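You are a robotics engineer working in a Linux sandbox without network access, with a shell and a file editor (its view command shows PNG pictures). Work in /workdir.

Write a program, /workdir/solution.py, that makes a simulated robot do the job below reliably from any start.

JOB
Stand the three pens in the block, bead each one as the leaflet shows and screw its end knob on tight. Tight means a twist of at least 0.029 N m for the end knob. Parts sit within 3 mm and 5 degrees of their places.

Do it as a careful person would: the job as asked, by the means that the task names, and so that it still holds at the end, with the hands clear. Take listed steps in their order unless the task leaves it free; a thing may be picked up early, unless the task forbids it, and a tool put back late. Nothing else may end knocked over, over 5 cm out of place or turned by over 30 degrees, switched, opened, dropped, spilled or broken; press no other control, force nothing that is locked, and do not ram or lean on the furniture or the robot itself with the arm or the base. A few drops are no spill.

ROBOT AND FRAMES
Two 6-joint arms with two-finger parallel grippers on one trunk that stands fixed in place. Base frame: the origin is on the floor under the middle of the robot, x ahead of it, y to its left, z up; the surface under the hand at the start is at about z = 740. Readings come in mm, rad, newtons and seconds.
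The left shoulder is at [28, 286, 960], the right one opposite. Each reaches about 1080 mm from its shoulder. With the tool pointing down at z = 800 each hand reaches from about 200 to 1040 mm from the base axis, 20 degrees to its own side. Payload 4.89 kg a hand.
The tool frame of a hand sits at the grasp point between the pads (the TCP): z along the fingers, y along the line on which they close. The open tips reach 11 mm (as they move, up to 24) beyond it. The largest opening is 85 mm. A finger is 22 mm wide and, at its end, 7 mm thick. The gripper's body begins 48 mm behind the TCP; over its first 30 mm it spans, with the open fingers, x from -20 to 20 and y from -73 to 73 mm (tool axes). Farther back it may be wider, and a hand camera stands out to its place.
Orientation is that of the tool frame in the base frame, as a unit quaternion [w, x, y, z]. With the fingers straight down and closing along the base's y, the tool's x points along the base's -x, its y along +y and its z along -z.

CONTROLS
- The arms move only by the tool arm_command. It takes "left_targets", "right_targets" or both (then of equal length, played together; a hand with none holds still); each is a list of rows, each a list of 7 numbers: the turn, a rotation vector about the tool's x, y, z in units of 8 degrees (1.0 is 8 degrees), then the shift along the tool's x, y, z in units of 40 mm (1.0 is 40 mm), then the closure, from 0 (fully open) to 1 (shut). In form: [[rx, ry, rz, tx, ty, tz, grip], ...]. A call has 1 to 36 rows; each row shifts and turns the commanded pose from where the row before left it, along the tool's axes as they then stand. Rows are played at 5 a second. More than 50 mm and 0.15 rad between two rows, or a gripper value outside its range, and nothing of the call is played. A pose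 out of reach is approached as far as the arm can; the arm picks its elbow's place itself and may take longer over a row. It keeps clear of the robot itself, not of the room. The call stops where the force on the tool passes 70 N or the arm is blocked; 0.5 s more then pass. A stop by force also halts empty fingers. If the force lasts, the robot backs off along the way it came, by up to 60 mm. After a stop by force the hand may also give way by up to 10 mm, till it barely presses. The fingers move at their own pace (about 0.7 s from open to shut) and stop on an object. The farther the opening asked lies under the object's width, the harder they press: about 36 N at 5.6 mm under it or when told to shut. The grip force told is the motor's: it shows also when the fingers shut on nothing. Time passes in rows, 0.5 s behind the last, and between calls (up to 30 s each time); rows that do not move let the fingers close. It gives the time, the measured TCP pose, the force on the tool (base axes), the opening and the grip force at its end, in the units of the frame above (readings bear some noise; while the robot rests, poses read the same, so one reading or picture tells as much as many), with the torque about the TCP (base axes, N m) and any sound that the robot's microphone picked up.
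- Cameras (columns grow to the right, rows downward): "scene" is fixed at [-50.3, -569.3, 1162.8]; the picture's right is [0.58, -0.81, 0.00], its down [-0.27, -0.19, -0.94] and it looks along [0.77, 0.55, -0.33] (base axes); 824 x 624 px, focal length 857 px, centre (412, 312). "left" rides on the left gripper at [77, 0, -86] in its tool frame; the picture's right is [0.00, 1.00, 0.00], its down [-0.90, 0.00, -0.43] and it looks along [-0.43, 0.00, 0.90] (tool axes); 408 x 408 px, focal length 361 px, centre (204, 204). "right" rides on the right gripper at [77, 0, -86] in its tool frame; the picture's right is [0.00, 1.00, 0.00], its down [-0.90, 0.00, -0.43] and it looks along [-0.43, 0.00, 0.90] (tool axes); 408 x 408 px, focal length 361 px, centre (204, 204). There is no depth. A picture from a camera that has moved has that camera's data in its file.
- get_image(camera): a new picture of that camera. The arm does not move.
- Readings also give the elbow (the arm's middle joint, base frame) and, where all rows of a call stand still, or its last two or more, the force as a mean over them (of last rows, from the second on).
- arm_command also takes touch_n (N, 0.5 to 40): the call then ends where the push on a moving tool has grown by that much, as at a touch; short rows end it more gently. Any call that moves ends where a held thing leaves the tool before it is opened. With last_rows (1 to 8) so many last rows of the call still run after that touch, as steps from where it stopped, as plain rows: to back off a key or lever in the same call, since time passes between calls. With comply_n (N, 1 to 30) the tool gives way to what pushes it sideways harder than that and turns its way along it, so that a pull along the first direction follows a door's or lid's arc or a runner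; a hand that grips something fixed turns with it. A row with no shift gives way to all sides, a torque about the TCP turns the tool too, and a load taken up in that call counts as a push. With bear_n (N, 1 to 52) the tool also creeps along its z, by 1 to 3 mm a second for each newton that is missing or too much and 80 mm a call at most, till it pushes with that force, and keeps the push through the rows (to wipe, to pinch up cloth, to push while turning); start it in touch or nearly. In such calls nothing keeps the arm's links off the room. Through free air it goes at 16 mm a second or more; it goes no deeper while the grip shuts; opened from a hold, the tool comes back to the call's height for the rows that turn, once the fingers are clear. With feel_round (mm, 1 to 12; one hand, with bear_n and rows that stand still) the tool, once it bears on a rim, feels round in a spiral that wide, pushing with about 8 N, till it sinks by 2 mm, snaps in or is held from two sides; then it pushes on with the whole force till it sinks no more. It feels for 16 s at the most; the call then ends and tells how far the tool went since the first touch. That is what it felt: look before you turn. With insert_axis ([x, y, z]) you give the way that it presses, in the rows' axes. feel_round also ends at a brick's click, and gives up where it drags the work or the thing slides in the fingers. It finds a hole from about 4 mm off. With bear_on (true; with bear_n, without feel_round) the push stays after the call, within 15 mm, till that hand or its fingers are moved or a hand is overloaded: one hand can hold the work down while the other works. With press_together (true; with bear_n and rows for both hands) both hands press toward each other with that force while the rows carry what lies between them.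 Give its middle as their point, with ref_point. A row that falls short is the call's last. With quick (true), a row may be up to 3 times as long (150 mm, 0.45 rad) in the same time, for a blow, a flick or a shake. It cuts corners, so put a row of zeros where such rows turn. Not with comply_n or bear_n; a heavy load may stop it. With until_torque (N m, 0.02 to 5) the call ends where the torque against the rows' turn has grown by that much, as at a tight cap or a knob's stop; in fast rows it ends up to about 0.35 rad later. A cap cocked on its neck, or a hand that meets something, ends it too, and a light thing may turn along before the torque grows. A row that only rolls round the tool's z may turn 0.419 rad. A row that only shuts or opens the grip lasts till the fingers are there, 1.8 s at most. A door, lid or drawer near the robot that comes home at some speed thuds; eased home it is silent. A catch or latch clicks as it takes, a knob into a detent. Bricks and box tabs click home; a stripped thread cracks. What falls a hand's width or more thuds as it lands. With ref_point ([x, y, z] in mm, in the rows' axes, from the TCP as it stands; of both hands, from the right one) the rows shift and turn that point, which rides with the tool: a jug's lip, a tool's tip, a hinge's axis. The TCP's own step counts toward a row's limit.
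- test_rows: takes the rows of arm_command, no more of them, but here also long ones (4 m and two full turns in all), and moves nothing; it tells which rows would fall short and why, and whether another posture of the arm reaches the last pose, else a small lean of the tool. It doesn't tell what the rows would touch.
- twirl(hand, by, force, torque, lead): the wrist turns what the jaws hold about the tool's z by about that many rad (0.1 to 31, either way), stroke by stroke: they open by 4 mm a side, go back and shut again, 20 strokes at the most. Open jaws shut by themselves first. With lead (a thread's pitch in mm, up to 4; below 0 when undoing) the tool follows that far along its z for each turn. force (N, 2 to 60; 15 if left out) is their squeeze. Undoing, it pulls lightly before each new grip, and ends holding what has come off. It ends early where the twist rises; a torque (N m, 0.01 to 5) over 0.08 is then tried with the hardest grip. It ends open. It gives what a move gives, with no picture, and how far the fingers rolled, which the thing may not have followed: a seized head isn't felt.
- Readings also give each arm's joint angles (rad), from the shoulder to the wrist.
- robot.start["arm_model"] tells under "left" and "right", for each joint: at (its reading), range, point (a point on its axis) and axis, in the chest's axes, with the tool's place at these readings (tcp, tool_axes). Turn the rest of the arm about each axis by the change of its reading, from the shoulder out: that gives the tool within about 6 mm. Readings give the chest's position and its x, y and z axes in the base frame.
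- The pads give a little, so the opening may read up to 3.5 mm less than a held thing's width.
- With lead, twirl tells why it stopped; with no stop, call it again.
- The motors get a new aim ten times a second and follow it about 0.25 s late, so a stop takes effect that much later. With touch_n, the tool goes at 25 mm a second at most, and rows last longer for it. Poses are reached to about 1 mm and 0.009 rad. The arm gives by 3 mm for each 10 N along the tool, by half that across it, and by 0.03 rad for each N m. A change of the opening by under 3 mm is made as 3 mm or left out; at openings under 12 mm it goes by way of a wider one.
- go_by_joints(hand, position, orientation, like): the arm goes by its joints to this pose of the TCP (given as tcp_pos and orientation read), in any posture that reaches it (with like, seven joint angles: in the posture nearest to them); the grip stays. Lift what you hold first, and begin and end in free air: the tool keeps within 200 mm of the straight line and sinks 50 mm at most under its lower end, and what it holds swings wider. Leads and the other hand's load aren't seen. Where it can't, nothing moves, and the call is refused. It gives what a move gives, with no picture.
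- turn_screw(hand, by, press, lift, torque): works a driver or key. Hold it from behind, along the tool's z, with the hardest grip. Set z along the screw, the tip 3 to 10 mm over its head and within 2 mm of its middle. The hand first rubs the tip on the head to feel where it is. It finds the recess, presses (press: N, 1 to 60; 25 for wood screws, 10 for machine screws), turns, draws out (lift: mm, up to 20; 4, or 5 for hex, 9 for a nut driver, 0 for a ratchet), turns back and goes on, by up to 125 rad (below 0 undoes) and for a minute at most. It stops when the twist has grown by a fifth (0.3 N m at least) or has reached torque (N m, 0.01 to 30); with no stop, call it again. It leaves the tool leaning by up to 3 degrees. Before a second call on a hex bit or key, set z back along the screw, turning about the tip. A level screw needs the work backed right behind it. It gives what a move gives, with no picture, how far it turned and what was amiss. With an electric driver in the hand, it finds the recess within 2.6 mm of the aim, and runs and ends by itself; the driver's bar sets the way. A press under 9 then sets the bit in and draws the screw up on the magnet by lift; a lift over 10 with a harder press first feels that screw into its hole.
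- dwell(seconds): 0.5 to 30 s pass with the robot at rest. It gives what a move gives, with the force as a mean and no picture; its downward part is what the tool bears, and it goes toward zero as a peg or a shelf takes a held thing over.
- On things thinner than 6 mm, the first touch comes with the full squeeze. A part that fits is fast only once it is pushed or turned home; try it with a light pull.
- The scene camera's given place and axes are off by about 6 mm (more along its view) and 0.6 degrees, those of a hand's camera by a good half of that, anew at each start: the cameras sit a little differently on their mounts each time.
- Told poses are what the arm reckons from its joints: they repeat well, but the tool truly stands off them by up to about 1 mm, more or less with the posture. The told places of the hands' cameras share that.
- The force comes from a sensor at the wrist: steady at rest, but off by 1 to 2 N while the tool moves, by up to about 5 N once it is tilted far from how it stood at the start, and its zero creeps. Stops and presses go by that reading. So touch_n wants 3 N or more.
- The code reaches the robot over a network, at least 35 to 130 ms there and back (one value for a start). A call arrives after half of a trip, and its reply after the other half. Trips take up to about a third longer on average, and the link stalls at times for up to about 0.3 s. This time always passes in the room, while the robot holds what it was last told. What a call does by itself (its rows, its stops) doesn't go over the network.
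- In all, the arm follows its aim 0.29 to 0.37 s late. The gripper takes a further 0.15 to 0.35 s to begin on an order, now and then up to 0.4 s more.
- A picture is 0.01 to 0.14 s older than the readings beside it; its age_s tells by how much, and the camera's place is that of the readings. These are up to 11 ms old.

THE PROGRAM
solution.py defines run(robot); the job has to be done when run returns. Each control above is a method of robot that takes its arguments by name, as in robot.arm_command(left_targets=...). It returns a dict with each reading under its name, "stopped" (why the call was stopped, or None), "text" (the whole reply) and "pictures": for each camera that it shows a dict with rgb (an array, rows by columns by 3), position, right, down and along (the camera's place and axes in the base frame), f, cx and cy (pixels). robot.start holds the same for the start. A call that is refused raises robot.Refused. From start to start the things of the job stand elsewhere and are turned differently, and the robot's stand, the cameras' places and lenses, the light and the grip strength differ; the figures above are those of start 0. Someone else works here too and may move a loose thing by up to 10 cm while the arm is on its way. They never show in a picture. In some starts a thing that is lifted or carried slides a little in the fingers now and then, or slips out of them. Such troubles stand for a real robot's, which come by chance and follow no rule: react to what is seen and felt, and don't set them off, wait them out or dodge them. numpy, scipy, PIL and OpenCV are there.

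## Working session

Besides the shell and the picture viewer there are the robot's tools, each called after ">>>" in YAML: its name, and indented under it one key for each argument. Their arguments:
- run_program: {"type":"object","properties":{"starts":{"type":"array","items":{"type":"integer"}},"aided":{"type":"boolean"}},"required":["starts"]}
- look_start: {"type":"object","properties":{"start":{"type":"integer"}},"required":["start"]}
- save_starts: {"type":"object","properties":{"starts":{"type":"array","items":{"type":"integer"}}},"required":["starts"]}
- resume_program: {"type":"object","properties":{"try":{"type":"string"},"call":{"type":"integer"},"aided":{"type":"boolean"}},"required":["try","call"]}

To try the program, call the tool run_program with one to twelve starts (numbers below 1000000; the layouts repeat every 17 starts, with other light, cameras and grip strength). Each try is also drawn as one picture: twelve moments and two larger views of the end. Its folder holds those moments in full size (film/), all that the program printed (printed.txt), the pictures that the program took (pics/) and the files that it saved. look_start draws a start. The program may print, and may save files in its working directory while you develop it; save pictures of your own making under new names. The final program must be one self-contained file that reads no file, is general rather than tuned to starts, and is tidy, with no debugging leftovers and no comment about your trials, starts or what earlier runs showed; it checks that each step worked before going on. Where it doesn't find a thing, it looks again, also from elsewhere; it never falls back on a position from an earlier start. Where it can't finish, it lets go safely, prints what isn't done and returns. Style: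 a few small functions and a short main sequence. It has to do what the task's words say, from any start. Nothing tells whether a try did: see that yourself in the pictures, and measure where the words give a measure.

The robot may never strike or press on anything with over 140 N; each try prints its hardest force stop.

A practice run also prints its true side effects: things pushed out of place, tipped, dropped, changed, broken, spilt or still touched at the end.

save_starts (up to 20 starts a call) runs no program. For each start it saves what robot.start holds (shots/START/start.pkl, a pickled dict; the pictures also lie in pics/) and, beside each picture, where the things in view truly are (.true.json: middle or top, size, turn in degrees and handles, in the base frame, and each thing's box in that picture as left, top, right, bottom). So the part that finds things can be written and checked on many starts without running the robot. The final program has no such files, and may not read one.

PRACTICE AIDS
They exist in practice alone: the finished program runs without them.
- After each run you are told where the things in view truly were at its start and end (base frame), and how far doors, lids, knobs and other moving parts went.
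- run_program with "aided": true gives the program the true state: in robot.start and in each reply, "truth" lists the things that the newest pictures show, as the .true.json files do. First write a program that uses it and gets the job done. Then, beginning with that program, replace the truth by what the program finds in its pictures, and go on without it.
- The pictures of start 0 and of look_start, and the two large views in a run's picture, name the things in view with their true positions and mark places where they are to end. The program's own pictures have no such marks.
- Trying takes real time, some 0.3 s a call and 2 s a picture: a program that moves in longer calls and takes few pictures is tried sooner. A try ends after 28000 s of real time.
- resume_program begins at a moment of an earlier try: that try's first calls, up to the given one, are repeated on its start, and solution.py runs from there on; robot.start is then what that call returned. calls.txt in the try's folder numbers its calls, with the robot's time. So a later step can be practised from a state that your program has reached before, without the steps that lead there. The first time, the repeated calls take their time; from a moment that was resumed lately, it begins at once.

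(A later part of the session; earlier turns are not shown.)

>>> run_program:
  starts: [104,107,109,114,115,116,117,118]
  aided: true

```text
start 104: the program ran to its end; ended at 1933 s after 818 calls; force stops 0; side effects: none; picture: runs/034_start104/film.png
truly, at the start (base frame, mm): pen block middle [553.0, 67.0, 763.0], turned 40.0 degrees; beadable pen middle [548.0, 294.0, 761.0], turned -62.0 degrees; small bead middle [617.0, -279.0, 755.0], turned 86.0 degrees; large bead middle [512.0, -119.0, 757.0], turned 164.0 degrees; hexagon bead middle [558.0, -275.0, 755.0], turned 86.0 degrees; beadable pen middle [573.0, 248.0, 761.0], turned -62.0 degrees; hexagon bead middle [590.0, -173.0, 755.0], turned 130.0 degrees; large bead middle [561.0, -216.0, 757.0], turned 86.0 degrees; small bead middle [501.0, -212.0, 755.0], turned 86.0 degrees; beadable pen middle [523.0, 340.0, 761.0], turned -62.0 degrees; large bead middle [522.0, -279.0, 757.0], turned -30.0 degrees; small bead middle [396.0, -98.0, 747.0], turned -73.0 degrees; hexagon bead middle [476.0, -264.0, 755.0], turned 40.0 degrees; end knob middle [445.0, -148.0, 755.0], turned 86.0 degrees; end knob middle [442.0, -208.0, 755.0], turned 86.0 degrees; end knob middle [438.0, -268.0, 755.0], turned 86.0 degrees
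truly, at the end (base frame, mm): pen block middle [553.0, 67.0, 763.0], turned 40.0 degrees; beadable pen middle [505.0, 29.0, 814.0], turned -130.0 degrees; small bead middle [505.0, 29.0, 836.0], turned 160.0 degrees; large bead middle [505.0, 29.0, 852.0], turned -152.0 degrees; hexagon bead middle [506.0, 30.0, 868.0], turned 171.0 degrees; beadable pen middle [553.0, 66.0, 814.0], turned -128.0 degrees; hexagon bead middle [553.0, 66.0, 836.0], turned 173.0 degrees; large bead middle [552.0, 66.0, 852.0], turned 143.0 degrees; small bead middle [553.0, 66.0, 868.0], turned 153.0 degrees; beadable pen middle [600.0, 108.0, 814.0], turned -130.0 degrees; large bead middle [601.0, 108.0, 838.0], turned -30.0 degrees; small bead middle [600.0, 109.0, 854.0], turned -56.0 degrees; hexagon bead middle [601.0, 109.0, 868.0], turned 54.0 degrees; end knob middle [600.0, 109.0, 882.0], turned 120.0 degrees; end knob middle [553.0, 66.0, 882.0], turned 138.0 degrees; end knob middle [505.0, 30.0, 882.0], turned 138.0 degrees
[818] end: clock 1932.5 calls 818 pics 227 cpu 43 tight 3

start 107: the program ran to its end; ended at 2328 s after 1022 calls; force stops 0; side effects: none; picture: runs/034_start107/film.png
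truly, at the start (base frame, mm): pen block middle [760.0, 93.0, 763.0], turned -128.0 degrees; beadable pen middle [739.0, 296.0, 761.0], turned -80.0 degrees; small bead middle [734.0, -190.0, 755.0], turned -145.0 degrees; large bead middle [639.0, -51.0, 757.0], turned -88.0 degrees; hexagon bead middle [682.0, -224.0, 755.0], turned 88.0 degrees; beadable pen middle [749.0, 243.0, 761.0], turned -80.0 degrees; hexagon bead middle [674.0, -84.0, 755.0], turned -170.0 degrees; large bead middle [685.0, -164.0, 757.0], turned 88.0 degrees; small bead middle [653.0, -166.0, 755.0], turned -171.0 degrees; beadable pen middle [730.0, 347.0, 761.0], turned -80.0 degrees; large bead middle [609.0, -215.0, 757.0], turned -67.0 degrees; small bead middle [700.0, -23.0, 747.0], turned 177.0 degrees; hexagon bead middle [757.0, -22.0, 747.0], turned 173.0 degrees; end knob middle [567.0, -99.0, 755.0], turned 88.0 degrees; end knob middle [565.0, -159.0, 755.0], turned 88.0 degrees; end knob middle [562.0, -219.0, 755.0], turned 88.0 degrees
truly, at the end (base frame, mm): pen block middle [762.0, 95.0, 763.0], turned -128.0 degrees; beadable pen middle [800.0, 143.0, 814.0], turned -115.0 degrees; small bead middle [800.0, 142.0, 836.0], turned 166.0 degrees; large bead middle [800.0, 142.0, 852.0], turned -98.0 degrees; hexagon bead middle [800.0, 142.0, 868.0], turned 68.0 degrees; beadable pen middle [762.0, 94.0, 814.0], turned -97.0 degrees; hexagon bead middle [762.0, 93.0, 836.0], turned -75.0 degrees; large bead middle [761.0, 93.0, 852.0], turned 90.0 degrees; small bead middle [761.0, 93.0, 868.0], turned -119.0 degrees; beadable pen middle [724.0, 45.0, 814.0], turned -115.0 degrees; large bead middle [724.0, 46.0, 838.0], turned 5.0 degrees; small bead middle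 [724.0, 45.0, 854.0], turned 30.0 degrees; hexagon bead middle [724.0, 45.0, 868.0], turned -135.0 degrees; end knob middle [761.0, 93.0, 882.0], turned 106.0 degrees; end knob middle [800.0, 142.0, 882.0], turned 149.0 degrees; end knob middle [724.0, 45.0, 884.0], turned 119.0 degrees
[364] Mishap: the blue part has slid in the fingers
[1022] end: clock 2327.5 calls 1022 pics 278 cpu 59 tight 3

start 109: the program ran to its end; ended at 2090 s after 883 calls; force stops 0; side effects: none; picture: runs/034_start109/film.png
truly, at the start (base frame, mm): pen block middle [758.0, 63.0, 763.0], turned 150.0 degrees; beadable pen middle [716.0, 270.0, 761.0], turned -91.0 degrees; small bead middle [766.0, -237.0, 755.0], turned -148.0 degrees; large bead middle [656.0, -71.0, 749.0], turned -96.0 degrees; hexagon bead middle [700.0, -273.0, 755.0], turned 95.0 degrees; beadable pen middle [715.0, 217.0, 761.0], turned -91.0 degrees; hexagon bead middle [749.0, -119.0, 755.0], turned 109.0 degrees; large bead middle [695.0, -213.0, 757.0], turned 95.0 degrees; small bead middle [606.0, -187.0, 755.0], turned 167.0 degrees; beadable pen middle [718.0, 322.0, 761.0], turned -91.0 degrees; large bead middle [640.0, -278.0, 757.0], turned 95.0 degrees; small bead middle [598.0, -119.0, 755.0], turned 179.0 degrees; hexagon bead middle [646.0, -153.0, 755.0], turned -18.0 degrees; end knob middle [517.0, -81.0, 746.0], turned -123.0 degrees; end knob middle [576.0, -223.0, 755.0], turned 95.0 degrees; end knob middle [581.0, -283.0, 755.0], turned 95.0 degrees
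truly, at the end (base frame, mm): pen block middle [757.0, 64.0, 763.0], turned 150.0 degrees; beadable pen middle [811.0, 32.0, 814.0], turned -100.0 degrees; small bead middle [811.0, 32.0, 836.0], turned -97.0 degrees; large bead middle [811.0, 32.0, 852.0], turned -62.0 degrees; hexagon bead middle [811.0, 32.0, 868.0], turned 161.0 degrees; beadable pen middle [757.0, 63.0, 814.0], turned -96.0 degrees; hexagon bead middle [757.0, 63.0, 836.0], turned 167.0 degrees; large bead middle [757.0, 63.0, 852.0], turned 157.0 degrees; small bead middle [757.0, 62.0, 868.0], turned -133.0 degrees; beadable pen middle [704.0, 94.0, 814.0], turned -113.0 degrees; large bead middle [704.0, 93.0, 838.0], turned 158.0 degrees; small bead middle [705.0, 93.0, 854.0], turned -132.0 degrees; hexagon bead middle [704.0, 92.0, 868.0], turned 51.0 degrees; end knob middle [705.0, 93.0, 882.0], turned -177.0 degrees; end knob middle [811.0, 32.0, 882.0], turned 134.0 degrees; end knob middle [757.0, 62.0, 882.0], turned 126.0 degrees
[883] end: clock 2089.7 calls 883 pics 244 cpu 47 tight 3

start 114: the program ran to its end; ended at 1949 s after 828 calls; force stops 0; side effects: none; picture: runs/034_start114/film.png
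truly, at the start (base frame, mm): pen block middle [683.0, 15.0, 763.0], turned -31.0 degrees; beadable pen middle [696.0, 236.0, 761.0], turned -84.0 degrees; small bead middle [660.0, -252.0, 755.0], turned -131.0 degrees; large bead middle [595.0, -112.0, 757.0], turned 94.0 degrees; hexagon bead middle [477.0, -244.0, 747.0], turned -109.0 degrees; beadable pen middle [701.0, 184.0, 761.0], turned -84.0 degrees; hexagon bead middle [513.0, -202.0, 755.0], turned -139.0 degrees; large bead middle [670.0, -210.0, 757.0], turned 93.0 degrees; small bead middle [610.0, -213.0, 755.0], turned 93.0 degrees; beadable pen middle [691.0, 288.0, 761.0], turned -84.0 degrees; large bead middle [612.0, -273.0, 757.0], turned 93.0 degrees; small bead middle [538.0, -126.0, 755.0], turned -74.0 degrees; hexagon bead middle [719.0, -176.0, 755.0], turned -160.0 degrees; end knob middle [547.0, -156.0, 755.0], turned 93.0 degrees; end knob middle [550.0, -215.0, 755.0], turned 93.0 degrees; end knob middle [553.0, -275.0, 755.0], turned 93.0 degrees
truly, at the end (base frame, mm): pen block middle [683.0, 15.0, 763.0], turned -31.0 degrees; beadable pen middle [630.0, 48.0, 814.0], turned -129.0 degrees; large bead middle [629.0, 48.0, 852.0], turned 151.0 degrees; hexagon bead middle [629.0, 48.0, 868.0], turned -72.0 degrees; beadable pen middle [684.0, 16.0, 814.0], turned -38.0 degrees; hexagon bead middle [684.0, 15.0, 836.0], turned 102.0 degrees; large bead middle [684.0, 16.0, 852.0], turned 148.0 degrees; small bead middle [684.0, 16.0, 868.0], turned 148.0 degrees; beadable pen middle [736.0, -17.0, 814.0], turned 177.0 degrees; large bead middle [736.0, -17.0, 838.0], turned 142.0 degrees; hexagon bead middle [735.0, -17.0, 868.0], turned -72.0 degrees; end knob middle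 [684.0, 15.0, 882.0], turned 105.0 degrees; end knob middle [735.0, -17.0, 882.0], turned 146.0 degrees; end knob middle [629.0, 48.0, 882.0], turned 146.0 degrees; heart block middle [760.0, -435.0, 756.0], turned -82.0 degrees; letter h block middle [760.0, -490.0, 756.0], turned -82.0 degrees
[828] end: clock 1949.4 calls 828 pics 223 cpu 45 tight 3

start 115: the program ran to its end; ended at 2019 s after 854 calls; force stops 0; side effects: none; picture: runs/034_start115/film.png
truly, at the start (base frame, mm): pen block middle [589.0, 70.0, 763.0], turned -162.0 degrees; beadable pen middle [585.0, 266.0, 761.0], turned -100.0 degrees; small bead middle [605.0, -284.0, 755.0], turned -90.0 degrees; large bead middle [464.0, -137.0, 757.0], turned 114.0 degrees; hexagon bead middle [550.0, -275.0, 755.0], turned 90.0 degrees; beadable pen middle [576.0, 214.0, 761.0], turned -100.0 degrees; hexagon bead middle [522.0, -180.0, 755.0], turned -150.0 degrees; large bead middle [550.0, -215.0, 757.0], turned 90.0 degrees; small bead middle [490.0, -215.0, 755.0], turned 90.0 degrees; beadable pen middle [594.0, 318.0, 761.0], turned -100.0 degrees; large bead middle [516.0, -281.0, 757.0], turned 94.0 degrees; small bead middle [570.0, -56.0, 747.0], turned 47.0 degrees; hexagon bead middle [375.0, -238.0, 749.0], turned -87.0 degrees; end knob middle [419.0, -144.0, 755.0], turned 42.0 degrees; end knob middle [430.0, -215.0, 755.0], turned 90.0 degrees; end knob middle [430.0, -275.0, 755.0], turned 90.0 degrees
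truly, at the end (base frame, mm): pen block middle [587.0, 71.0, 763.0], turned -162.0 degrees; beadable pen middle [646.0, 89.0, 814.0], turned -116.0 degrees; small bead middle [647.0, 88.0, 836.0], turned -30.0 degrees; large bead middle [647.0, 88.0, 852.0], turned -174.0 degrees; hexagon bead middle [646.0, 88.0, 868.0], turned 169.0 degrees; beadable pen middle [588.0, 70.0, 814.0], turned -98.0 degrees; hexagon bead middle [588.0, 69.0, 836.0], turned -71.0 degrees; large bead middle [588.0, 69.0, 852.0], turned 160.0 degrees; small bead middle [588.0, 69.0, 868.0], turned 157.0 degrees; beadable pen middle [528.0, 51.0, 814.0], turned -130.0 degrees; large bead middle [528.0, 51.0, 838.0], turned -123.0 degrees; small bead middle [528.0, 52.0, 854.0], turned 97.0 degrees; hexagon bead middle [528.0, 52.0, 868.0], turned 173.0 degrees; end knob middle [528.0, 51.0, 882.0], turned 91.0 degrees; end knob middle [646.0, 88.0, 882.0], turned 135.0 degrees; end knob middle [588.0, 69.0, 882.0], turned 146.0 degrees
[854] end: clock 2019.3 calls 854 pics 214 cpu 44 tight 3

start 116: the program ran to its end; ended at 2230 s after 970 calls; force stops 0; side effects: none; picture: runs/034_start116/film.png
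truly, at the start (base frame, mm): pen block middle [665.0, 167.0, 763.0], turned 179.0 degrees; beadable pen middle [662.0, 336.0, 761.0], turned -92.0 degrees; small bead middle [648.0, -178.0, 755.0], turned 85.0 degrees; large bead middle [582.0, -54.0, 757.0], turned 76.0 degrees; hexagon bead middle [589.0, -173.0, 755.0], turned 85.0 degrees; beadable pen middle [660.0, 283.0, 761.0], turned -92.0 degrees; hexagon bead middle [647.0, 13.0, 749.0], turned 180.0 degrees; large bead middle [551.0, -121.0, 757.0], turned -168.0 degrees; small bead middle [510.0, -113.0, 755.0], turned -117.0 degrees; beadable pen middle [664.0, 388.0, 761.0], turned -92.0 degrees; large bead middle [529.0, -168.0, 757.0], turned 85.0 degrees; small bead middle [528.0, -3.0, 755.0], turned 137.0 degrees; hexagon bead middle [586.0, -7.0, 755.0], turned 162.0 degrees; end knob middle [491.0, -17.0, 755.0], turned -124.0 degrees; end knob middle [474.0, -103.0, 755.0], turned 85.0 degrees; end knob middle [469.0, -162.0, 755.0], turned 85.0 degrees
truly, at the end (base frame, mm): pen block middle [666.0, 168.0, 763.0], turned 179.0 degrees; beadable pen middle [728.0, 167.0, 814.0], turned -132.0 degrees; small bead middle [728.0, 167.0, 836.0], turned 150.0 degrees; large bead middle [728.0, 167.0, 852.0], turned 145.0 degrees; hexagon bead middle [728.0, 167.0, 868.0], turned 127.0 degrees; beadable pen middle [666.0, 167.0, 814.0], turned -102.0 degrees; hexagon bead middle [667.0, 167.0, 836.0], turned -69.0 degrees; large bead middle [666.0, 167.0, 852.0], turned -133.0 degrees; small bead middle [666.0, 167.0, 868.0], turned -85.0 degrees; beadable pen middle [604.0, 167.0, 814.0], turned -115.0 degrees; large bead middle [603.0, 167.0, 838.0], turned 97.0 degrees; small bead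 middle [604.0, 167.0, 854.0], turned 163.0 degrees; hexagon bead middle [604.0, 167.0, 868.0], turned -124.0 degrees; end knob middle [666.0, 167.0, 882.0], turned -111.0 degrees; end knob middle [728.0, 168.0, 882.0], turned 145.0 degrees; end knob middle [603.0, 167.0, 882.0], turned 136.0 degrees
[241] Mishap: the orange part has slid in the fingers
[432] Mishap: the purple part has slid in the fingers
[970] end: clock 2229.6 calls 970 pics 269 cpu 58 tight 3

start 117: the program ran to its end; ended at 1027 s after 504 calls; force stops 0; side effects: pen bead small white on the floor; picture: runs/034_start117/film.png
truly, at the start (base frame, mm): pen block middle [688.0, 89.0, 763.0], turned -113.0 degrees; beadable pen middle [713.0, 303.0, 761.0], turned -94.0 degrees; small bead middle [706.0, -208.0, 755.0], turned -129.0 degrees; large bead middle [697.0, -64.0, 757.0], turned -130.0 degrees; hexagon bead middle [657.0, -218.0, 755.0], turned 88.0 degrees; beadable pen middle [710.0, 250.0, 761.0], turned -94.0 degrees; hexagon bead middle [556.0, -56.0, 755.0], turned -171.0 degrees; large bead middle [659.0, -158.0, 757.0], turned 88.0 degrees; small bead middle [574.0, -168.0, 755.0], turned -23.0 degrees; beadable pen middle [717.0, 355.0, 761.0], turned -94.0 degrees; large bead middle [597.0, -216.0, 757.0], turned 88.0 degrees; small bead middle [629.0, -74.0, 755.0], turned -164.0 degrees; hexagon bead middle [488.0, -167.0, 749.0], turned 85.0 degrees; end knob middle [542.0, -94.0, 755.0], turned 88.0 degrees; end knob middle [539.0, -154.0, 755.0], turned 88.0 degrees; end knob middle [537.0, -214.0, 755.0], turned 88.0 degrees
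truly, at the end (base frame, mm): pen block middle [687.0, 89.0, 763.0], turned -114.0 degrees; beadable pen middle [714.0, 146.0, 814.0], turned -122.0 degrees; large bead middle [697.0, -64.0, 757.0], turned -130.0 degrees; hexagon bead middle [657.0, -218.0, 755.0], turned 88.0 degrees; beadable pen middle [687.0, 88.0, 814.0], turned -96.0 degrees; hexagon bead middle [556.0, -56.0, 755.0], turned -171.0 degrees; large bead middle [659.0, -158.0, 757.0], turned 88.0 degrees; small bead middle [574.0, -168.0, 755.0], turned -23.0 degrees; beadable pen middle [663.0, 32.0, 814.0], turned -113.0 degrees; large bead middle [597.0, -216.0, 757.0], turned 88.0 degrees; small bead middle [629.0, -74.0, 755.0], turned -164.0 degrees; hexagon bead middle [488.0, -167.0, 749.0], turned 85.0 degrees; end knob middle [542.0, -94.0, 755.0], turned 88.0 degrees; end knob middle [539.0, -154.0, 755.0], turned 88.0 degrees; end knob middle [537.0, -214.0, 755.0], turned 88.0 degrees; pen rest middle [697.0, 302.0, 751.0], turned -94.0 degrees
[166] Mishap: the white part is not where it seemed to be
[203] Mishap: no loose white part is found
[242] Mishap: no loose white part is found
[280] Mishap: no loose white part is found
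[316] Mishap: no loose white part is found
[356] Mishap: no loose white part is found
[392] Mishap: no loose white part is found
[427] Mishap: no loose white part is found
[504] Not done: thread the white bead on the pink pen.
[504] end: clock 1026.9 calls 504 pics 191 cpu 45 tight 0

start 118: the program ran to its end; ended at 2229 s after 951 calls; force stops 0; side effects: none; picture: runs/034_start118/film.png
truly, at the start (base frame, mm): pen block middle [753.0, -56.0, 763.0], turned -155.0 degrees; beadable pen middle [751.0, 243.0, 761.0], turned -54.0 degrees; small bead middle [578.0, -308.0, 747.0], turned -142.0 degrees; large bead middle [570.0, -171.0, 749.0], turned 77.0 degrees; hexagon bead middle [728.0, -331.0, 755.0], turned -165.0 degrees; beadable pen middle [782.0, 200.0, 761.0], turned -54.0 degrees; hexagon bead middle [780.0, -188.0, 755.0], turned -98.0 degrees; large bead middle [750.0, -265.0, 757.0], turned 92.0 degrees; small bead middle [690.0, -267.0, 755.0], turned 92.0 degrees; beadable pen middle [721.0, 285.0, 761.0], turned -54.0 degrees; large bead middle [692.0, -327.0, 757.0], turned 92.0 degrees; small bead middle [741.0, -183.0, 755.0], turned 16.0 degrees; hexagon bead middle [784.0, -322.0, 755.0], turned 53.0 degrees; end knob middle [628.0, -210.0, 755.0], turned 92.0 degrees; end knob middle [630.0, -270.0, 755.0], turned 92.0 degrees; end knob middle [629.0, -322.0, 755.0], turned 180.0 degrees
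truly, at the end (base frame, mm): pen block middle [752.0, -56.0, 763.0], turned -155.0 degrees; beadable pen middle [809.0, -31.0, 814.0], turned -113.0 degrees; small bead middle [809.0, -31.0, 836.0], turned -100.0 degrees; large bead middle [808.0, -31.0, 852.0], turned 24.0 degrees; hexagon bead middle [809.0, -31.0, 868.0], turned -82.0 degrees; beadable pen middle [752.0, -57.0, 814.0], turned -111.0 degrees; hexagon bead middle [752.0, -57.0, 836.0], turned -83.0 degrees; large bead middle [753.0, -57.0, 852.0], turned 141.0 degrees; small bead middle [753.0, -58.0, 868.0], turned 143.0 degrees; beadable pen middle [696.0, -84.0, 814.0], turned -116.0 degrees; large bead middle [696.0, -84.0, 838.0], turned 106.0 degrees; small bead middle [696.0, -85.0, 854.0], turned 79.0 degrees; hexagon bead middle [696.0, -85.0, 868.0], turned 97.0 degrees; end knob middle [696.0, -84.0, 882.0], turned 164.0 degrees; end knob middle [753.0, -58.0, 882.0], turned 122.0 degrees; end knob middle [809.0, -31.0, 882.0], turned -115.0 degrees
[314] Mishap: the fingers did not close on the teal
[951] end: clock 2229.4 calls 951 pics 265 cpu 54 tight 3
```

```bash
cd /workdir && cat dev.py; tail -75 runs/034_start107/log.txt | cut -c1-220
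```

```text
# ---- development hooks
import pickle, functools, traceback, time, builtins, sys
_S=dict(n=0,truth={},log=[],clock=0,scene=None,calls=0,mis=0)
_F=open('log.txt','w')
def print(*a,**k):
    builtins.print(*a,file=_F,flush=True)
    s=' '.join(map(str,a))
    if s.startswith(('Mishap','Not done','end:')):
        _S['mis']+=1
        if _S['mis']<9 and not _S.get('inj') or s.startswith(('end','Not')): builtins.print(f"[{_S['calls']}]",s[:110])
        if s.startswith('Mishap') and not isinstance(sys.exc_info()[1],Trouble): traceback.print_exc(limit=-4,file=_F)
        if not _S.get('inj') and (s.startswith('Not done') or _S['mis']>12): raise SystemExit
def _fmt(x):
    if isinstance(x,Pose): return f"P({np.round(x.p,1).tolist()} sl{slant(x.z):.1f} b{bearing(x.z):.0f})"
    if isinstance(x,Arm): return x.name[0].upper()
    if isinstance(x,np.ndarray): return str(np.round(x,1).tolist()) if x.size<7 else '[..]'
    if isinstance(x,(tuple,list)): return '('+','.join(_fmt(y) for y in x[:4] if not isinstance(y,View))+')'
    if isinstance(x,(float,np.floating)): return f'{x:.3f}'
    if isinstance(x,(Scene,View)): return ''
    return str(x)
def _truth(p):
    T=_S['truth'].get('last')
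    if not T: return ''
    t=min(T,key=lambda t:np.linalg.norm(np.array(t['centre'])-p))
    return f" true {t['name']} d{np.round(p-t['centre'],1).tolist()} T{t['tilt']}"
def _wrap(name,before=False):
    f=globals()[name]
    @functools.wraps(f)
    def g(*a,**k):
        if before: print(f"[{_S['calls']} t{_S['clock']:.0f} pic{_S['n']}] {name}",' '.join(map(_fmt,a)))
        _S['qs']=[]
        try: r=f(*a,**k)
        except Trouble as e:
            if not before: print(f"  [{_S['calls']} pic{_S['n']}] !{name}: {e} q{max(_S['qs'][1:] or [0]):.2f}")
            raise
        if not before:
            x=_truth(r.p) if name=='measure_part' else _truth(r(67.5*UP)) if name in('measure_pen','measure_rod') else ''
            if name=='measure_rod': x=' top '+_fmt(r(135*UP))+x
            if name=='presence': x=' '+a[1]+str(len(a[0]))
            if name=='check_grip': x=' '+_fmt(a[0].load.pose)
            q=f" q{max(_S['qs'][name=='measure_part':]):.2f}" if _S['qs'] else ''
            print(f"  [pic{_S['n']}] {name} {_fmt(r)}{q}{x}")
        return r
    if name=='part_shows':
        def g(*a):
            r=f(*a); print(f"  [pic{_S['n']}] shows {a[1]} {len(a[0])} {r} q{_S['qs'][-1]:.2f}"); return r
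    globals()[name]=g
_hp=hole_pixel
def hole_pixel(view,place):
    r=_hp(view,place)
    if view.arm.load: print('  hole residual',None if r is None else np.round(r-view.project(place),1))
    return r
_fo=fit_outline
def fit_outline(*a,**k):
    r=_fo(*a,**k); _S.setdefault('qs',[]).append(r[1]); return r
for _n in('stand_pen','thread_part','screw_knob','set_down','survey','take','turn_tight','withdraw'): _wrap(_n,True)
for _n in('measure_part','measure_pen','measure_rod','find_block','find_mat','heart_side','measure_block','trace_block','barrel_shows','pen_slide','sight_pen','part_shows','peck','slippage','check_grip','barrel_hold'): _wrap(_n)
class _Robot:
    def __init__(s,r): s.r=r; s.start=r.start; s.Refused=r.Refused; s.last=r.start
    def get_image(s,camera):
        r=s.r.get_image(camera=camera); _S['calls']+=1; _S['n']+=1
        if 'truth' in r: _S['truth']['last']=r['truth']
        c=dict(r['pictures'][camera]); c['png']=cv2.imencode('.png',c.pop('rgb'))[1].tobytes()
        arm=[a for a in _S['scene'].arms if a.name==camera][0]
        _S['log'].append(dict(cam=c,hand=camera,tag=_S['n'],truth=r.get('truth'),mount=(arm.mount.p,arm.mount.axes),load=arm.load and (arm.load.kind,arm.load.pose.p,arm.load.pose.axes),
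            read={k:v for k,v in s.last.items() if k not in('pictures','truth','text')}))
        if arm.load and r.get('truth'):
            q=arm.pose@arm.load.pose; ispen=arm.load.kind not in SHAPES; m=q(67.5*UP) if ispen else q.p
            t=min(r['truth'],key=lambda t:np.linalg.norm(np.array(t['centre'])-m)); d=(t['centre']-m)@arm.pose.axes
            if np.linalg.norm(d)>2.8 or abs((t['tilt']-slant(q.z)+90)%180-90)>5.5: print(f"  [pic{_S['n']}] HELD {t['name']} off{np.round(d,1).tolist()} T{t['tilt']} exp{slant(q.z):.0f} gap{arm.gap}")
        return r
    def _call(s,name,**k):
        r=getattr(s.r,name)(**k); _S['calls']+=1; _S['clock']=r['clock']; s.last=r
        h='left' if 'left_targets' in k else 'right'
        extra=[l.replace('stopped in row ','').replace(' hand): the','')[:60] for l in r['text'].split('\n') if l and not l.startswith(('left','right','clock','chest','stops so far'))]
        if extra or _S.get('loud'):
            print(f"    <{_S['calls']}> {h[0]} {r[h+'_tcp_pos']} F{r[h+'_ft_force']} Tz{r[h+'_ft_torque'][2]} g{r[h+'_finger_gap']} j{r[h+'_joint angles'][6]}",*extra)
        return r
    def arm_command(s,**k): return s._call('arm_command',**k)
_init=Scene.__init__
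def _si(s,robot): _init(s,robot); _S['scene']=s
Scene.__init__=_si
_tg=turn_tight
def turn_tight(*a,**k):
    _S['loud']=1
    try: return _tg(*a,**k)
    finally: _S['loud']=0
_go=Arm.go
def _g(s,*stops):
    a0=s.aim
    try: return _go(s,*stops)
    except Trouble as e:
        print('   GO',s.name,'from',_fmt(a0),'to',_fmt(stops[-1]),'at',_fmt(s.pose),'rot',np.round(rotation_vector(s.pose.axes@stops[-1].axes.T),1),'J',s.robot.last[s.name+'_joint angles']); raise
Arm.go=_g
_run=run
def run(robot):
    t=time.process_time()
    try: _run(_Robot(robot))
    except BaseException: traceback.print_exc(limit=-2,file=_F)
    pickle.dump(_S['log'][-70:],open('data.pkl','wb'))
    print('end: clock',_S['clock'],'calls',_S['calls'],'pics',_S['n'],'cpu %.0f'%(time.process_time()-t),'tight',len(_S['scene'].tight))
  [pic238] measure_block P([761.6, 95.3, 787.2] sl0.0 b0) q0.30
  [pic238] measure_block P([761.6, 95.3, 787.2] sl0.0 b0) q0.30
  [pic238] shows brass 3 True q0.62
  [pic238] measure_part P([758.2, 95.0, 881.4] sl0.6 b167) q0.70 true end knob d[-0.8, 1.0, -0.6] T2
  [904 pic238] LEAN teal [-3.4, -0.4] |3.4| z881.4 TRUE block [762.0, 95.0] -128.0 [-3.0, -1.0]T2 [-0.2, 2.1]T1 [0.2, -3.1]T1
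[904 t2035 pic238] take  R brass P([758.2, 95.0, 881.4] sl0.6 b167) P([762.6, 95.4, 900.9] sl180.0 b0)
  [pic239] shows brass 1 True q0.78
  [pic242] measure_block P([761.5, 95.8, 787.2] sl0.0 b0) q0.34
  [pic242] measure_block P([761.5, 95.8, 787.2] sl0.0 b0) q0.34
  [pic242] shows brass 3 True q0.59
  [pic242] measure_part P([723.4, 44.5, 883.9] sl0.4 b19) q0.66 true end knob d[-0.6, 1.5, -0.1] T1
  [917 pic242] LEAN black [-0.4, -2.1] |2.1| z883.9 TRUE block [762.0, 95.0] -128.0 [-1.0, -2.0]T1 [-0.2, 2.1]T1 [0.2, -3.1]T1
[917 t2062 pic242] take  R brass P([723.4, 44.5, 883.9] sl0.4 b19) P([724.0, 47.6, 903.4] sl180.0 b0)
  [pic243] shows brass 1 True q0.74
  [pic246] measure_block P([761.5, 95.4, 787.0] sl0.0 b0) q0.30
  [pic246] measure_block P([761.5, 95.4, 787.0] sl0.0 b0) q0.30
  [pic246] shows brass 3 True q0.54
  [pic246] measure_part P([799.7, 146.5, 880.9] sl0.4 b-168) q0.58 true end knob d[-0.3, 0.5, -1.1] T1
  [931 pic246] LEAN pink [-0.0, 2.3] |2.3| z880.9 TRUE block [762.0, 95.0] -128.0 [-1.0, -2.0]T1 [-0.2, 2.1]T1 [1.2, 1.9]T1
[931 t2095 pic246] take  L brass P([799.7, 146.5, 880.9] sl0.4 b-168) P([799.8, 143.2, 900.4] sl180.0 b0)
  [pic247] shows brass 1 True q0.66
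  [pic250] measure_block P([761.4, 95.4, 787.2] sl0.0 b0) q0.32
  [pic250] measure_block P([761.4, 95.4, 787.2] sl0.0 b0) q0.32
  [pic250] shows brass 3 True q0.67
  [pic250] measure_part P([760.6, 93.7, 881.3] sl0.1 b-61) q0.74 true end knob d[-0.4, 0.7, -0.7] T1
  [945 pic250] LEAN teal [-0.8, -1.7] |1.9| z881.3 TRUE block [762.0, 95.0] -128.0 [-1.0, -2.0]T1 [-0.2, -1.9]T1 [1.2, 1.9]T1
  [pic253] measure_block P([761.5, 95.7, 787.2] sl0.0 b0) q0.33
  [pic253] measure_block P([761.5, 95.7, 787.2] sl0.0 b0) q0.33
  [pic253] shows brass 3 True q0.58
  [pic253] measure_part P([724.2, 48.9, 884.1] sl1.0 b35) q0.66 true end knob d[-0.8, 0.9, 0.1] T1
  [951 pic253] LEAN black [0.5, 2.5] |2.5| z884.1 TRUE block [762.0, 95.0] -128.0 [-1.0, -2.0]T1 [-0.2, -1.9]T1 [1.2, 1.9]T1
[951 t2143 pic253] take  R brass P([724.2, 48.9, 884.1] sl1.0 b35) P([723.6, 45.5, 903.6] sl180.0 b0)
  [pic254] shows brass 1 True q0.74
  [pic257] measure_block P([761.7, 95.3, 787.0] sl0.0 b0) q0.31
  [pic257] measure_block P([761.7, 95.3, 787.0] sl0.0 b0) q0.31
  [pic257] shows brass 3 True q0.58
  [pic257] measure_part P([800.3, 142.8, 881.1] sl0.3 b-137) q0.62 true end knob d[0.3, 0.8, -0.9] T1
  [966 pic257] LEAN pink [0.3, -1.3] |1.3| z881.1 TRUE block [762.0, 95.0] -128.0 [-1.0, -2.0]T1 [-0.2, -1.9]T1 [0.2, -1.1]T0
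  [pic260] measure_block P([761.3, 95.5, 787.2] sl0.0 b0) q0.31
  [pic260] measure_block P([761.3, 95.5, 787.2] sl0.0 b0) q0.31
  [pic260] shows brass 3 True q0.65
  [pic260] measure_part P([760.5, 93.8, 881.2] sl0.1 b160) q0.71 true end knob d[-0.5, 0.8, -0.8] T1
  [974 pic260] LEAN teal [-0.8, -1.7] |1.9| z881.2 TRUE block [762.0, 95.0] -128.0 [-1.0, -2.0]T1 [-0.2, -1.9]T1 [0.2, -1.1]T0
  [pic263] measure_block P([761.4, 95.7, 787.2] sl0.0 b0) q0.32
  [pic263] measure_block P([761.4, 95.7, 787.2] sl0.0 b0) q0.32
  [pic263] shows brass 3 True q0.59
  [pic263] measure_part P([723.5, 46.4, 884.1] sl0.4 b35) q0.65 true end knob d[-0.5, 1.4, 0.1] T0
  [980 pic263] LEAN black [-0.2, -0.1] |0.2| z884.1 TRUE block [762.0, 95.0] -128.0 [-1.0, -2.0]T1 [-0.2, -1.9]T1 [0.2, -1.1]T0
  [pic266] measure_block P([761.6, 95.2, 787.0] sl0.0 b0) q0.30
  [pic266] measure_block P([761.6, 95.2, 787.0] sl0.0 b0) q0.30
  [pic266] shows brass 3 True q0.60
  [pic266] measure_part P([800.1, 142.8, 881.2] sl0.5 b-173) q0.63 true end knob d[0.1, 0.8, -0.8] T1
  [988 pic266] LEAN pink [0.2, -1.2] |1.2| z881.2 TRUE block [762.0, 95.0] -128.0 [-1.0, -2.0]T1 [-0.2, -1.9]T1 [0.2, -1.1]T0
  [pic269] measure_block P([761.3, 95.4, 787.2] sl0.0 b0) q0.32
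  [pic269] measure_block P([761.3, 95.4, 787.2] sl0.0 b0) q0.32
  [pic269] shows brass 3 True q0.64
  [pic269] measure_part P([760.4, 93.7, 881.5] sl0.2 b147) q0.73 true end knob d[-0.6, 0.7, -0.5] T1
  [995 pic269] LEAN teal [-0.9, -1.7] |1.9| z881.5 TRUE block [762.0, 95.0] -128.0 [-1.0, -2.0]T1 [-0.2, -1.9]T1 [0.2, -1.1]T0
  [pic272] measure_block P([761.4, 95.7, 787.2] sl0.0 b0) q0.33
  [pic272] measure_block P([761.4, 95.7, 787.2] sl0.0 b0) q0.33
  [pic272] shows brass 3 True q0.54
  [pic272] measure_part P([723.6, 46.3, 883.9] sl0.4 b13) q0.62 true end knob d[-0.4, 1.3, -0.1] T0
  [1002 pic272] LEAN black [-0.2, -0.1] |0.2| z883.9 TRUE block [762.0, 95.0] -128.0 [-1.0, -2.0]T1 [-0.2, -1.9]T1 [0.2, -1.1]T0
  [pic275] measure_block P([761.7, 95.4, 787.0] sl0.0 b0) q0.30
  [pic275] measure_block P([761.7, 95.4, 787.0] sl0.0 b0) q0.30
  [pic275] shows brass 3 True q0.60
  [pic275] measure_part P([800.1, 142.9, 881.2] sl0.5 b-168) q0.64 true end knob d[0.1, 0.9, -0.8] T1
  [1009 pic275] LEAN pink [0.2, -1.3] |1.3| z881.2 TRUE block [762.0, 95.0] -128.0 [-1.0, -2.0]T1 [-0.2, -1.9]T1 [0.2, -1.1]T0
  [pic278] measure_block P([761.5, 95.5, 787.2] sl0.0 b0) q0.31
  [pic278] measure_block P([761.5, 95.5, 787.2] sl0.0 b0) q0.31
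  [pic278] shows brass 3 True q0.61
  [pic278] measure_part P([760.6, 93.9, 881.4] sl0.2 b80) q0.70 true end knob d[-0.4, 0.9, -0.6] T1
  [1017 pic278] LEAN teal [-0.9, -1.6] |1.8| z881.4 TRUE block [762.0, 95.0] -128.0 [-1.0, -2.0]T1 [-0.2, -1.9]T1 [0.2, -1.1]T0
[1017 t2313 pic278] withdraw 
end: clock 2327.5 calls 1022 pics 278 cpu 59 tight 3
```

```bash
cd /workdir && ls runs/034_start117 runs/034_start117/pics | head -30; grep -n "" runs/034_start117/log.txt | sed -n '30,75p' | cut -c1-240
```

```text
runs/034_start117:
calls.txt
data.pkl
film
film.png
log.txt
pics
printed.txt
solution.py

runs/034_start117/pics:
000_left.json
000_left.png
000_right.json
000_right.png
000_scene.json
000_scene.png
005_left.json
005_left.png
007_left.json
007_left.png
010_left.json
010_left.png
012_left.json
012_left.png
017_right.json
017_right.png
020_right.json
020_right.png
022_right.json
30:  [pic40] measure_rod P([687.1, 87.9, 745.3] sl0.2 b-96) q0.74 top [687.0, 87.6, 880.3] true beadable pen d[-0.9, -0.3, -1.2] T0
31:[104 t219 pic40] stand_pen  black
32:  [pic43] measure_pen P([648.8, 357.7, 761.4] sl90.2 b-4) q0.70 true beadable pen d[-0.8, -0.0, 0.1] T90
33:[111 t238 pic43] take  L black pen P([648.8, 357.7, 761.4] sl90.2 b-4) P([711.2, 353.3, 775.9] sl149.8 b176)
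34:  [pic44] barrel_shows True
35:  [pic45] pen_slide -0.500
36:  [pic45] barrel_shows True
37:  [pic46] pen_slide 0.000
38:  [pic46] barrel_shows True
39:  hole residual [-1.5 -0.3]
40:  [pic49] measure_block P([686.3, 88.1, 786.4] sl0.0 b0) q0.35
41:  [pic49] measure_rod P([662.2, 31.2, 745.2] sl0.2 b174) q0.68 top [661.7, 31.2, 880.2] true beadable pen d[-0.1, -0.8, -1.3] T0
42:[131 t284 pic49] thread_part  pink white
43:  [pic52] shows white 3 True q0.84
44:  [pic52] measure_part P([705.6, -208.8, 755.8] sl2.1 b-167) q0.86 true small bead d[-0.4, -0.8, 0.8] T0
45:[140 t304 pic52] take  R white P([705.6, -208.8, 755.8] sl2.1 b-167) P([705.6, -208.8, 774.2] sl180.0 b0)
46:  [pic53] shows white 1 True q0.86
47:  [pic54] HELD small bead off[-1.1, 0.1, -0.7] T18 exp2 gap15.7
48:  [pic55] HELD small bead off[-1.2, -0.1, -0.2] T18 exp2 gap15.7
49:  [pic56] HELD small bead off[-1.0, 0.2, -0.5] T17 exp2 gap15.7
50:  [pic56] measure_block P([687.1, 87.6, 787.8] sl0.0 b0) q0.31
51:  [pic56] slippage -1.400
52:  [pic56] check_grip None P([-0.5, 0.0, 18.9] sl177.7 b91)
53:  [pic56] measure_rod P([712.4, 145.1, 745.6] sl0.2 b-148) q0.72 top [712.0, 144.8, 880.6] true beadable pen d[0.2, -0.0, -0.9] T0
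54:    <154> r [713.4, 144.9, 907.7] F[-1.3, 0.6, 1.0] Tz0.03 g15.7 j-2.443 6 (right force on the tool changed by as much as was asked; 
55:  [pic56] peck -1.225
56:  [pic56] peck 15.775
57:    <158> r [710.5, 144.8, 923.7] F[-0.3, 0.5, -0.3] Tz0.0 g28.2 j-2.44 heard: thud
58:    <159> r [713.0, 131.0, 926.8] F[0.1, 0.8, -0.3] Tz0.03 g28.2 j2.084 heard: thud
59:  [pic59] measure_block P([686.8, 87.7, 787.8] sl0.0 b0) q0.32
60:  [pic59] shows white 3 False q0.12
61:  [166 pic59] !measure_part: the white part is not where it seemed to be q0.14
62:Mishap: the white part is not where it seemed to be
63:[166 t363 pic59] withdraw 
64:  [pic62] measure_block P([687.3, 87.7, 787.8] sl0.0 b0) q0.28
65:  [pic62] shows white 3 False q0.12
66:  [175 pic62] !measure_part: the white part is not where it seemed to be q0.14
67:[175 t386 pic62] survey 
68:  [pic70] find_mat P([634.0, -160.0, 748.0] sl0.0 b0)
69:  [pic70] trace_block P([686.8, 87.7, 787.8] sl0.0 b0)
70:  [pic73] measure_block P([686.6, 88.1, 787.8] sl0.0 b0) q0.45
71:[203 t437 pic73] thread_part  pink white
72:Mishap: no loose white part is found
73:[203 t437 pic73] withdraw 
74:  [pic76] measure_block P([686.8, 87.7, 787.8] sl0.0 b0) q0.35
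75:  [pic76] shows white 3 False q0.11
```

```bash
cd /workdir && grep -n "screw_knob  black" runs/034_start107/log.txt; awk '/thread_part  black brass/{f=1} f{print} /LEAN/{if(f) exit}' runs/034_start107/log.txt | cut -c1-200; sed -n 138,160p runs/034_start117/calls.txt | cut -c1-200; ls runs/034_start117/pics | sed -n '100,135p' | tr '\n' ' '
```

```text
392:[832 t1862 pic220] screw_knob  black
[797 t1781 pic210] thread_part  black brass
  [pic213] shows brass 3 True q0.83
  [pic213] measure_part P([561.8, -217.6, 754.9] sl0.2 b53) q0.88 true end knob d[-0.2, 0.4, -0.1] T0
[805 t1801 pic213] take  R brass P([561.8, -217.6, 754.9] sl0.2 b53) P([561.8, -217.6, 773.4] sl180.0 b0)
  [pic214] shows brass 1 True q0.89
  [pic217] measure_block P([761.7, 95.5, 787.2] sl0.0 b0) q0.32
  [pic217] slippage -0.000
  [pic217] check_grip None P([-0.0, 0.0, 19.0] sl179.7 b-128)
  [pic217] measure_rod P([723.0, 45.6, 746.1] sl0.5 b15) q0.53 top [724.2, 45.9, 881.1] true beadable pen d[-1.4, 0.7, -0.4] T0
    <819> r [725.1, 48.5, 907.2] F[0.3, -0.4, 0.4] Tz0.02 g12.1 j-2.447 7 (right force on the tool changed by as much as was asked; 
  [pic217] peck -0.090
    <821> r [724.8, 46.4, 907.2] F[0.2, -0.7, 0.5] Tz0.02 g12.1 j-2.44 7 (right force on the tool changed by as much as was asked; 
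  [pic217] peck -0.090
    <823> r [723.1, 45.7, 903.3] F[0.5, -0.3, 0.3] Tz0.01 g12.1 j-2.449 9 (right force on the tool changed by as much as was asked; 
  [pic217] peck 3.810
  [pic220] measure_block P([761.6, 95.7, 787.2] sl0.0 b0) q0.35
  [pic220] shows brass 3 True q0.57
  [pic220] measure_part P([724.0, 43.8, 884.4] sl0.7 b-48) q0.68 true end knob d[-0.0, 0.8, 0.4] T1
[832 t1862 pic220] screw_knob  black
  [pic220] barrel_hold (R,P([712.4, 54.1, 815.5] sl124.0 b-37))
  [pic223] measure_block P([761.5, 95.4, 787.2] sl0.0 b0) q0.32
  [pic223] shows brass 3 True q0.60
  [pic223] measure_part P([723.8, 43.5, 884.2] sl0.1 b115) q0.66 true end knob d[-0.2, 0.5, 0.2] T1
[843 t1900 pic223] take  R brass P([723.8, 43.5, 884.2] sl0.1 b115) P([723.8, 43.5, 903.7] sl180.0 b0)
  [pic224] shows brass 1 True q0.65
[850 t1909 pic224] turn_tight R
    <851> r [722.7, 45.3, 903.0] F[1.2, -2.0, -0.7] Tz0.0 g12.1 j2.103
    <852> r [722.1, 46.0, 903.0] F[0.3, -0.1, -0.9] Tz0.01 g22.0 j2.093
    <853> r [722.6, 46.2, 903.3] F[0.0, -0.5, -0.8] Tz-0.02 g22.0 j-2.442
    <854> r [722.6, 46.1, 903.3] F[0.0, -0.5, -0.8] Tz-0.01 g12.4 j-2.442
    <855> r [722.6, 45.9, 903.1] F[0.3, 0.3, -0.3] Tz0.09 g12.4 j-0.176 9 (right torque grew by the amount asked; the commanded pose
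    <856> r [722.6, 45.9, 903.2] F[0.3, -0.3, -0.6] Tz0.0 g22.3 j-0.227
[856 t1924 pic224] withdraw 
  [pic227] measure_block P([761.4, 95.8, 787.2] sl0.0 b0) q0.35
  [pic227] shows brass 3 True q0.60
  [pic227] measure_part P([721.8, 47.6, 884.0] sl0.8 b130) q0.68 true end knob d[-0.2, 0.6, 0.0] T1
  AFTER SCREW black block [762.0, 95.0] -128.0 [-3.0, -1.0]T2 [-0.2, -2.9]T1 [-1.8, 0.9]T1
  [pic230] measure_block P([761.5, 95.6, 787.2] sl0.0 b0) q0.34
  [pic230] measure_block P([761.5, 95.6, 787.2] sl0.0 b0) q0.34
  [pic230] shows brass 3 True q0.57
  [pic230] measure_part P([722.0, 47.4, 884.1] sl0.4 b96) q0.68 true end knob d[-0.0, 0.4, 0.1] T1
  [875 pic230] LEAN black [-1.8, 1.0] |2.1| z884.1 TRUE block [762.0, 95.0] -128.0 [-3.0, -1.0]T2 [-0.2, -2.9]T1 [-1.8, 0.9]T1
138 299.5 s get_image
139 304.2 s arm_command
140 304.3 s get_image
141 308.1 s arm_command
142 309.8 s arm_command
143 309.9 s get_image
144 313.0 s arm_command
145 314.3 s arm_command
146 315.6 s arm_command
147 322.2 s arm_command
148 322.3 s get_image
149 326.8 s arm_command
150 326.9 s get_image
151 331.6 s arm_command
152 331.7 s get_image
153 333.9 s arm_command
154 335.7 s arm_command
155 337.4 s arm_command
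156 340.9 s arm_command
157 342.1 s arm_command
158 343.4 s arm_command
159 351.4 s arm_command
160 352.3 s arm_command
159_left.png 161_left.json 161_left.png 163_left.json 163_left.png 169_right.json 169_right.png 171_right.json 171_right.png 173_right.json 173_right.png 177_right.json 177_right.png 182_right.json 182_right.png 185_right.json 185_right.png 187_right.json 187_right.png 198_right.json 198_right.png 200_right.json 200_right.png 202_right.json 202_right.png 208_right.json 208_right.png 210_right.json 210_right.png 212_right.json 212_right.png 218_left.json 218_left.png 220_left.json 220_left.png 222_left.json 
```

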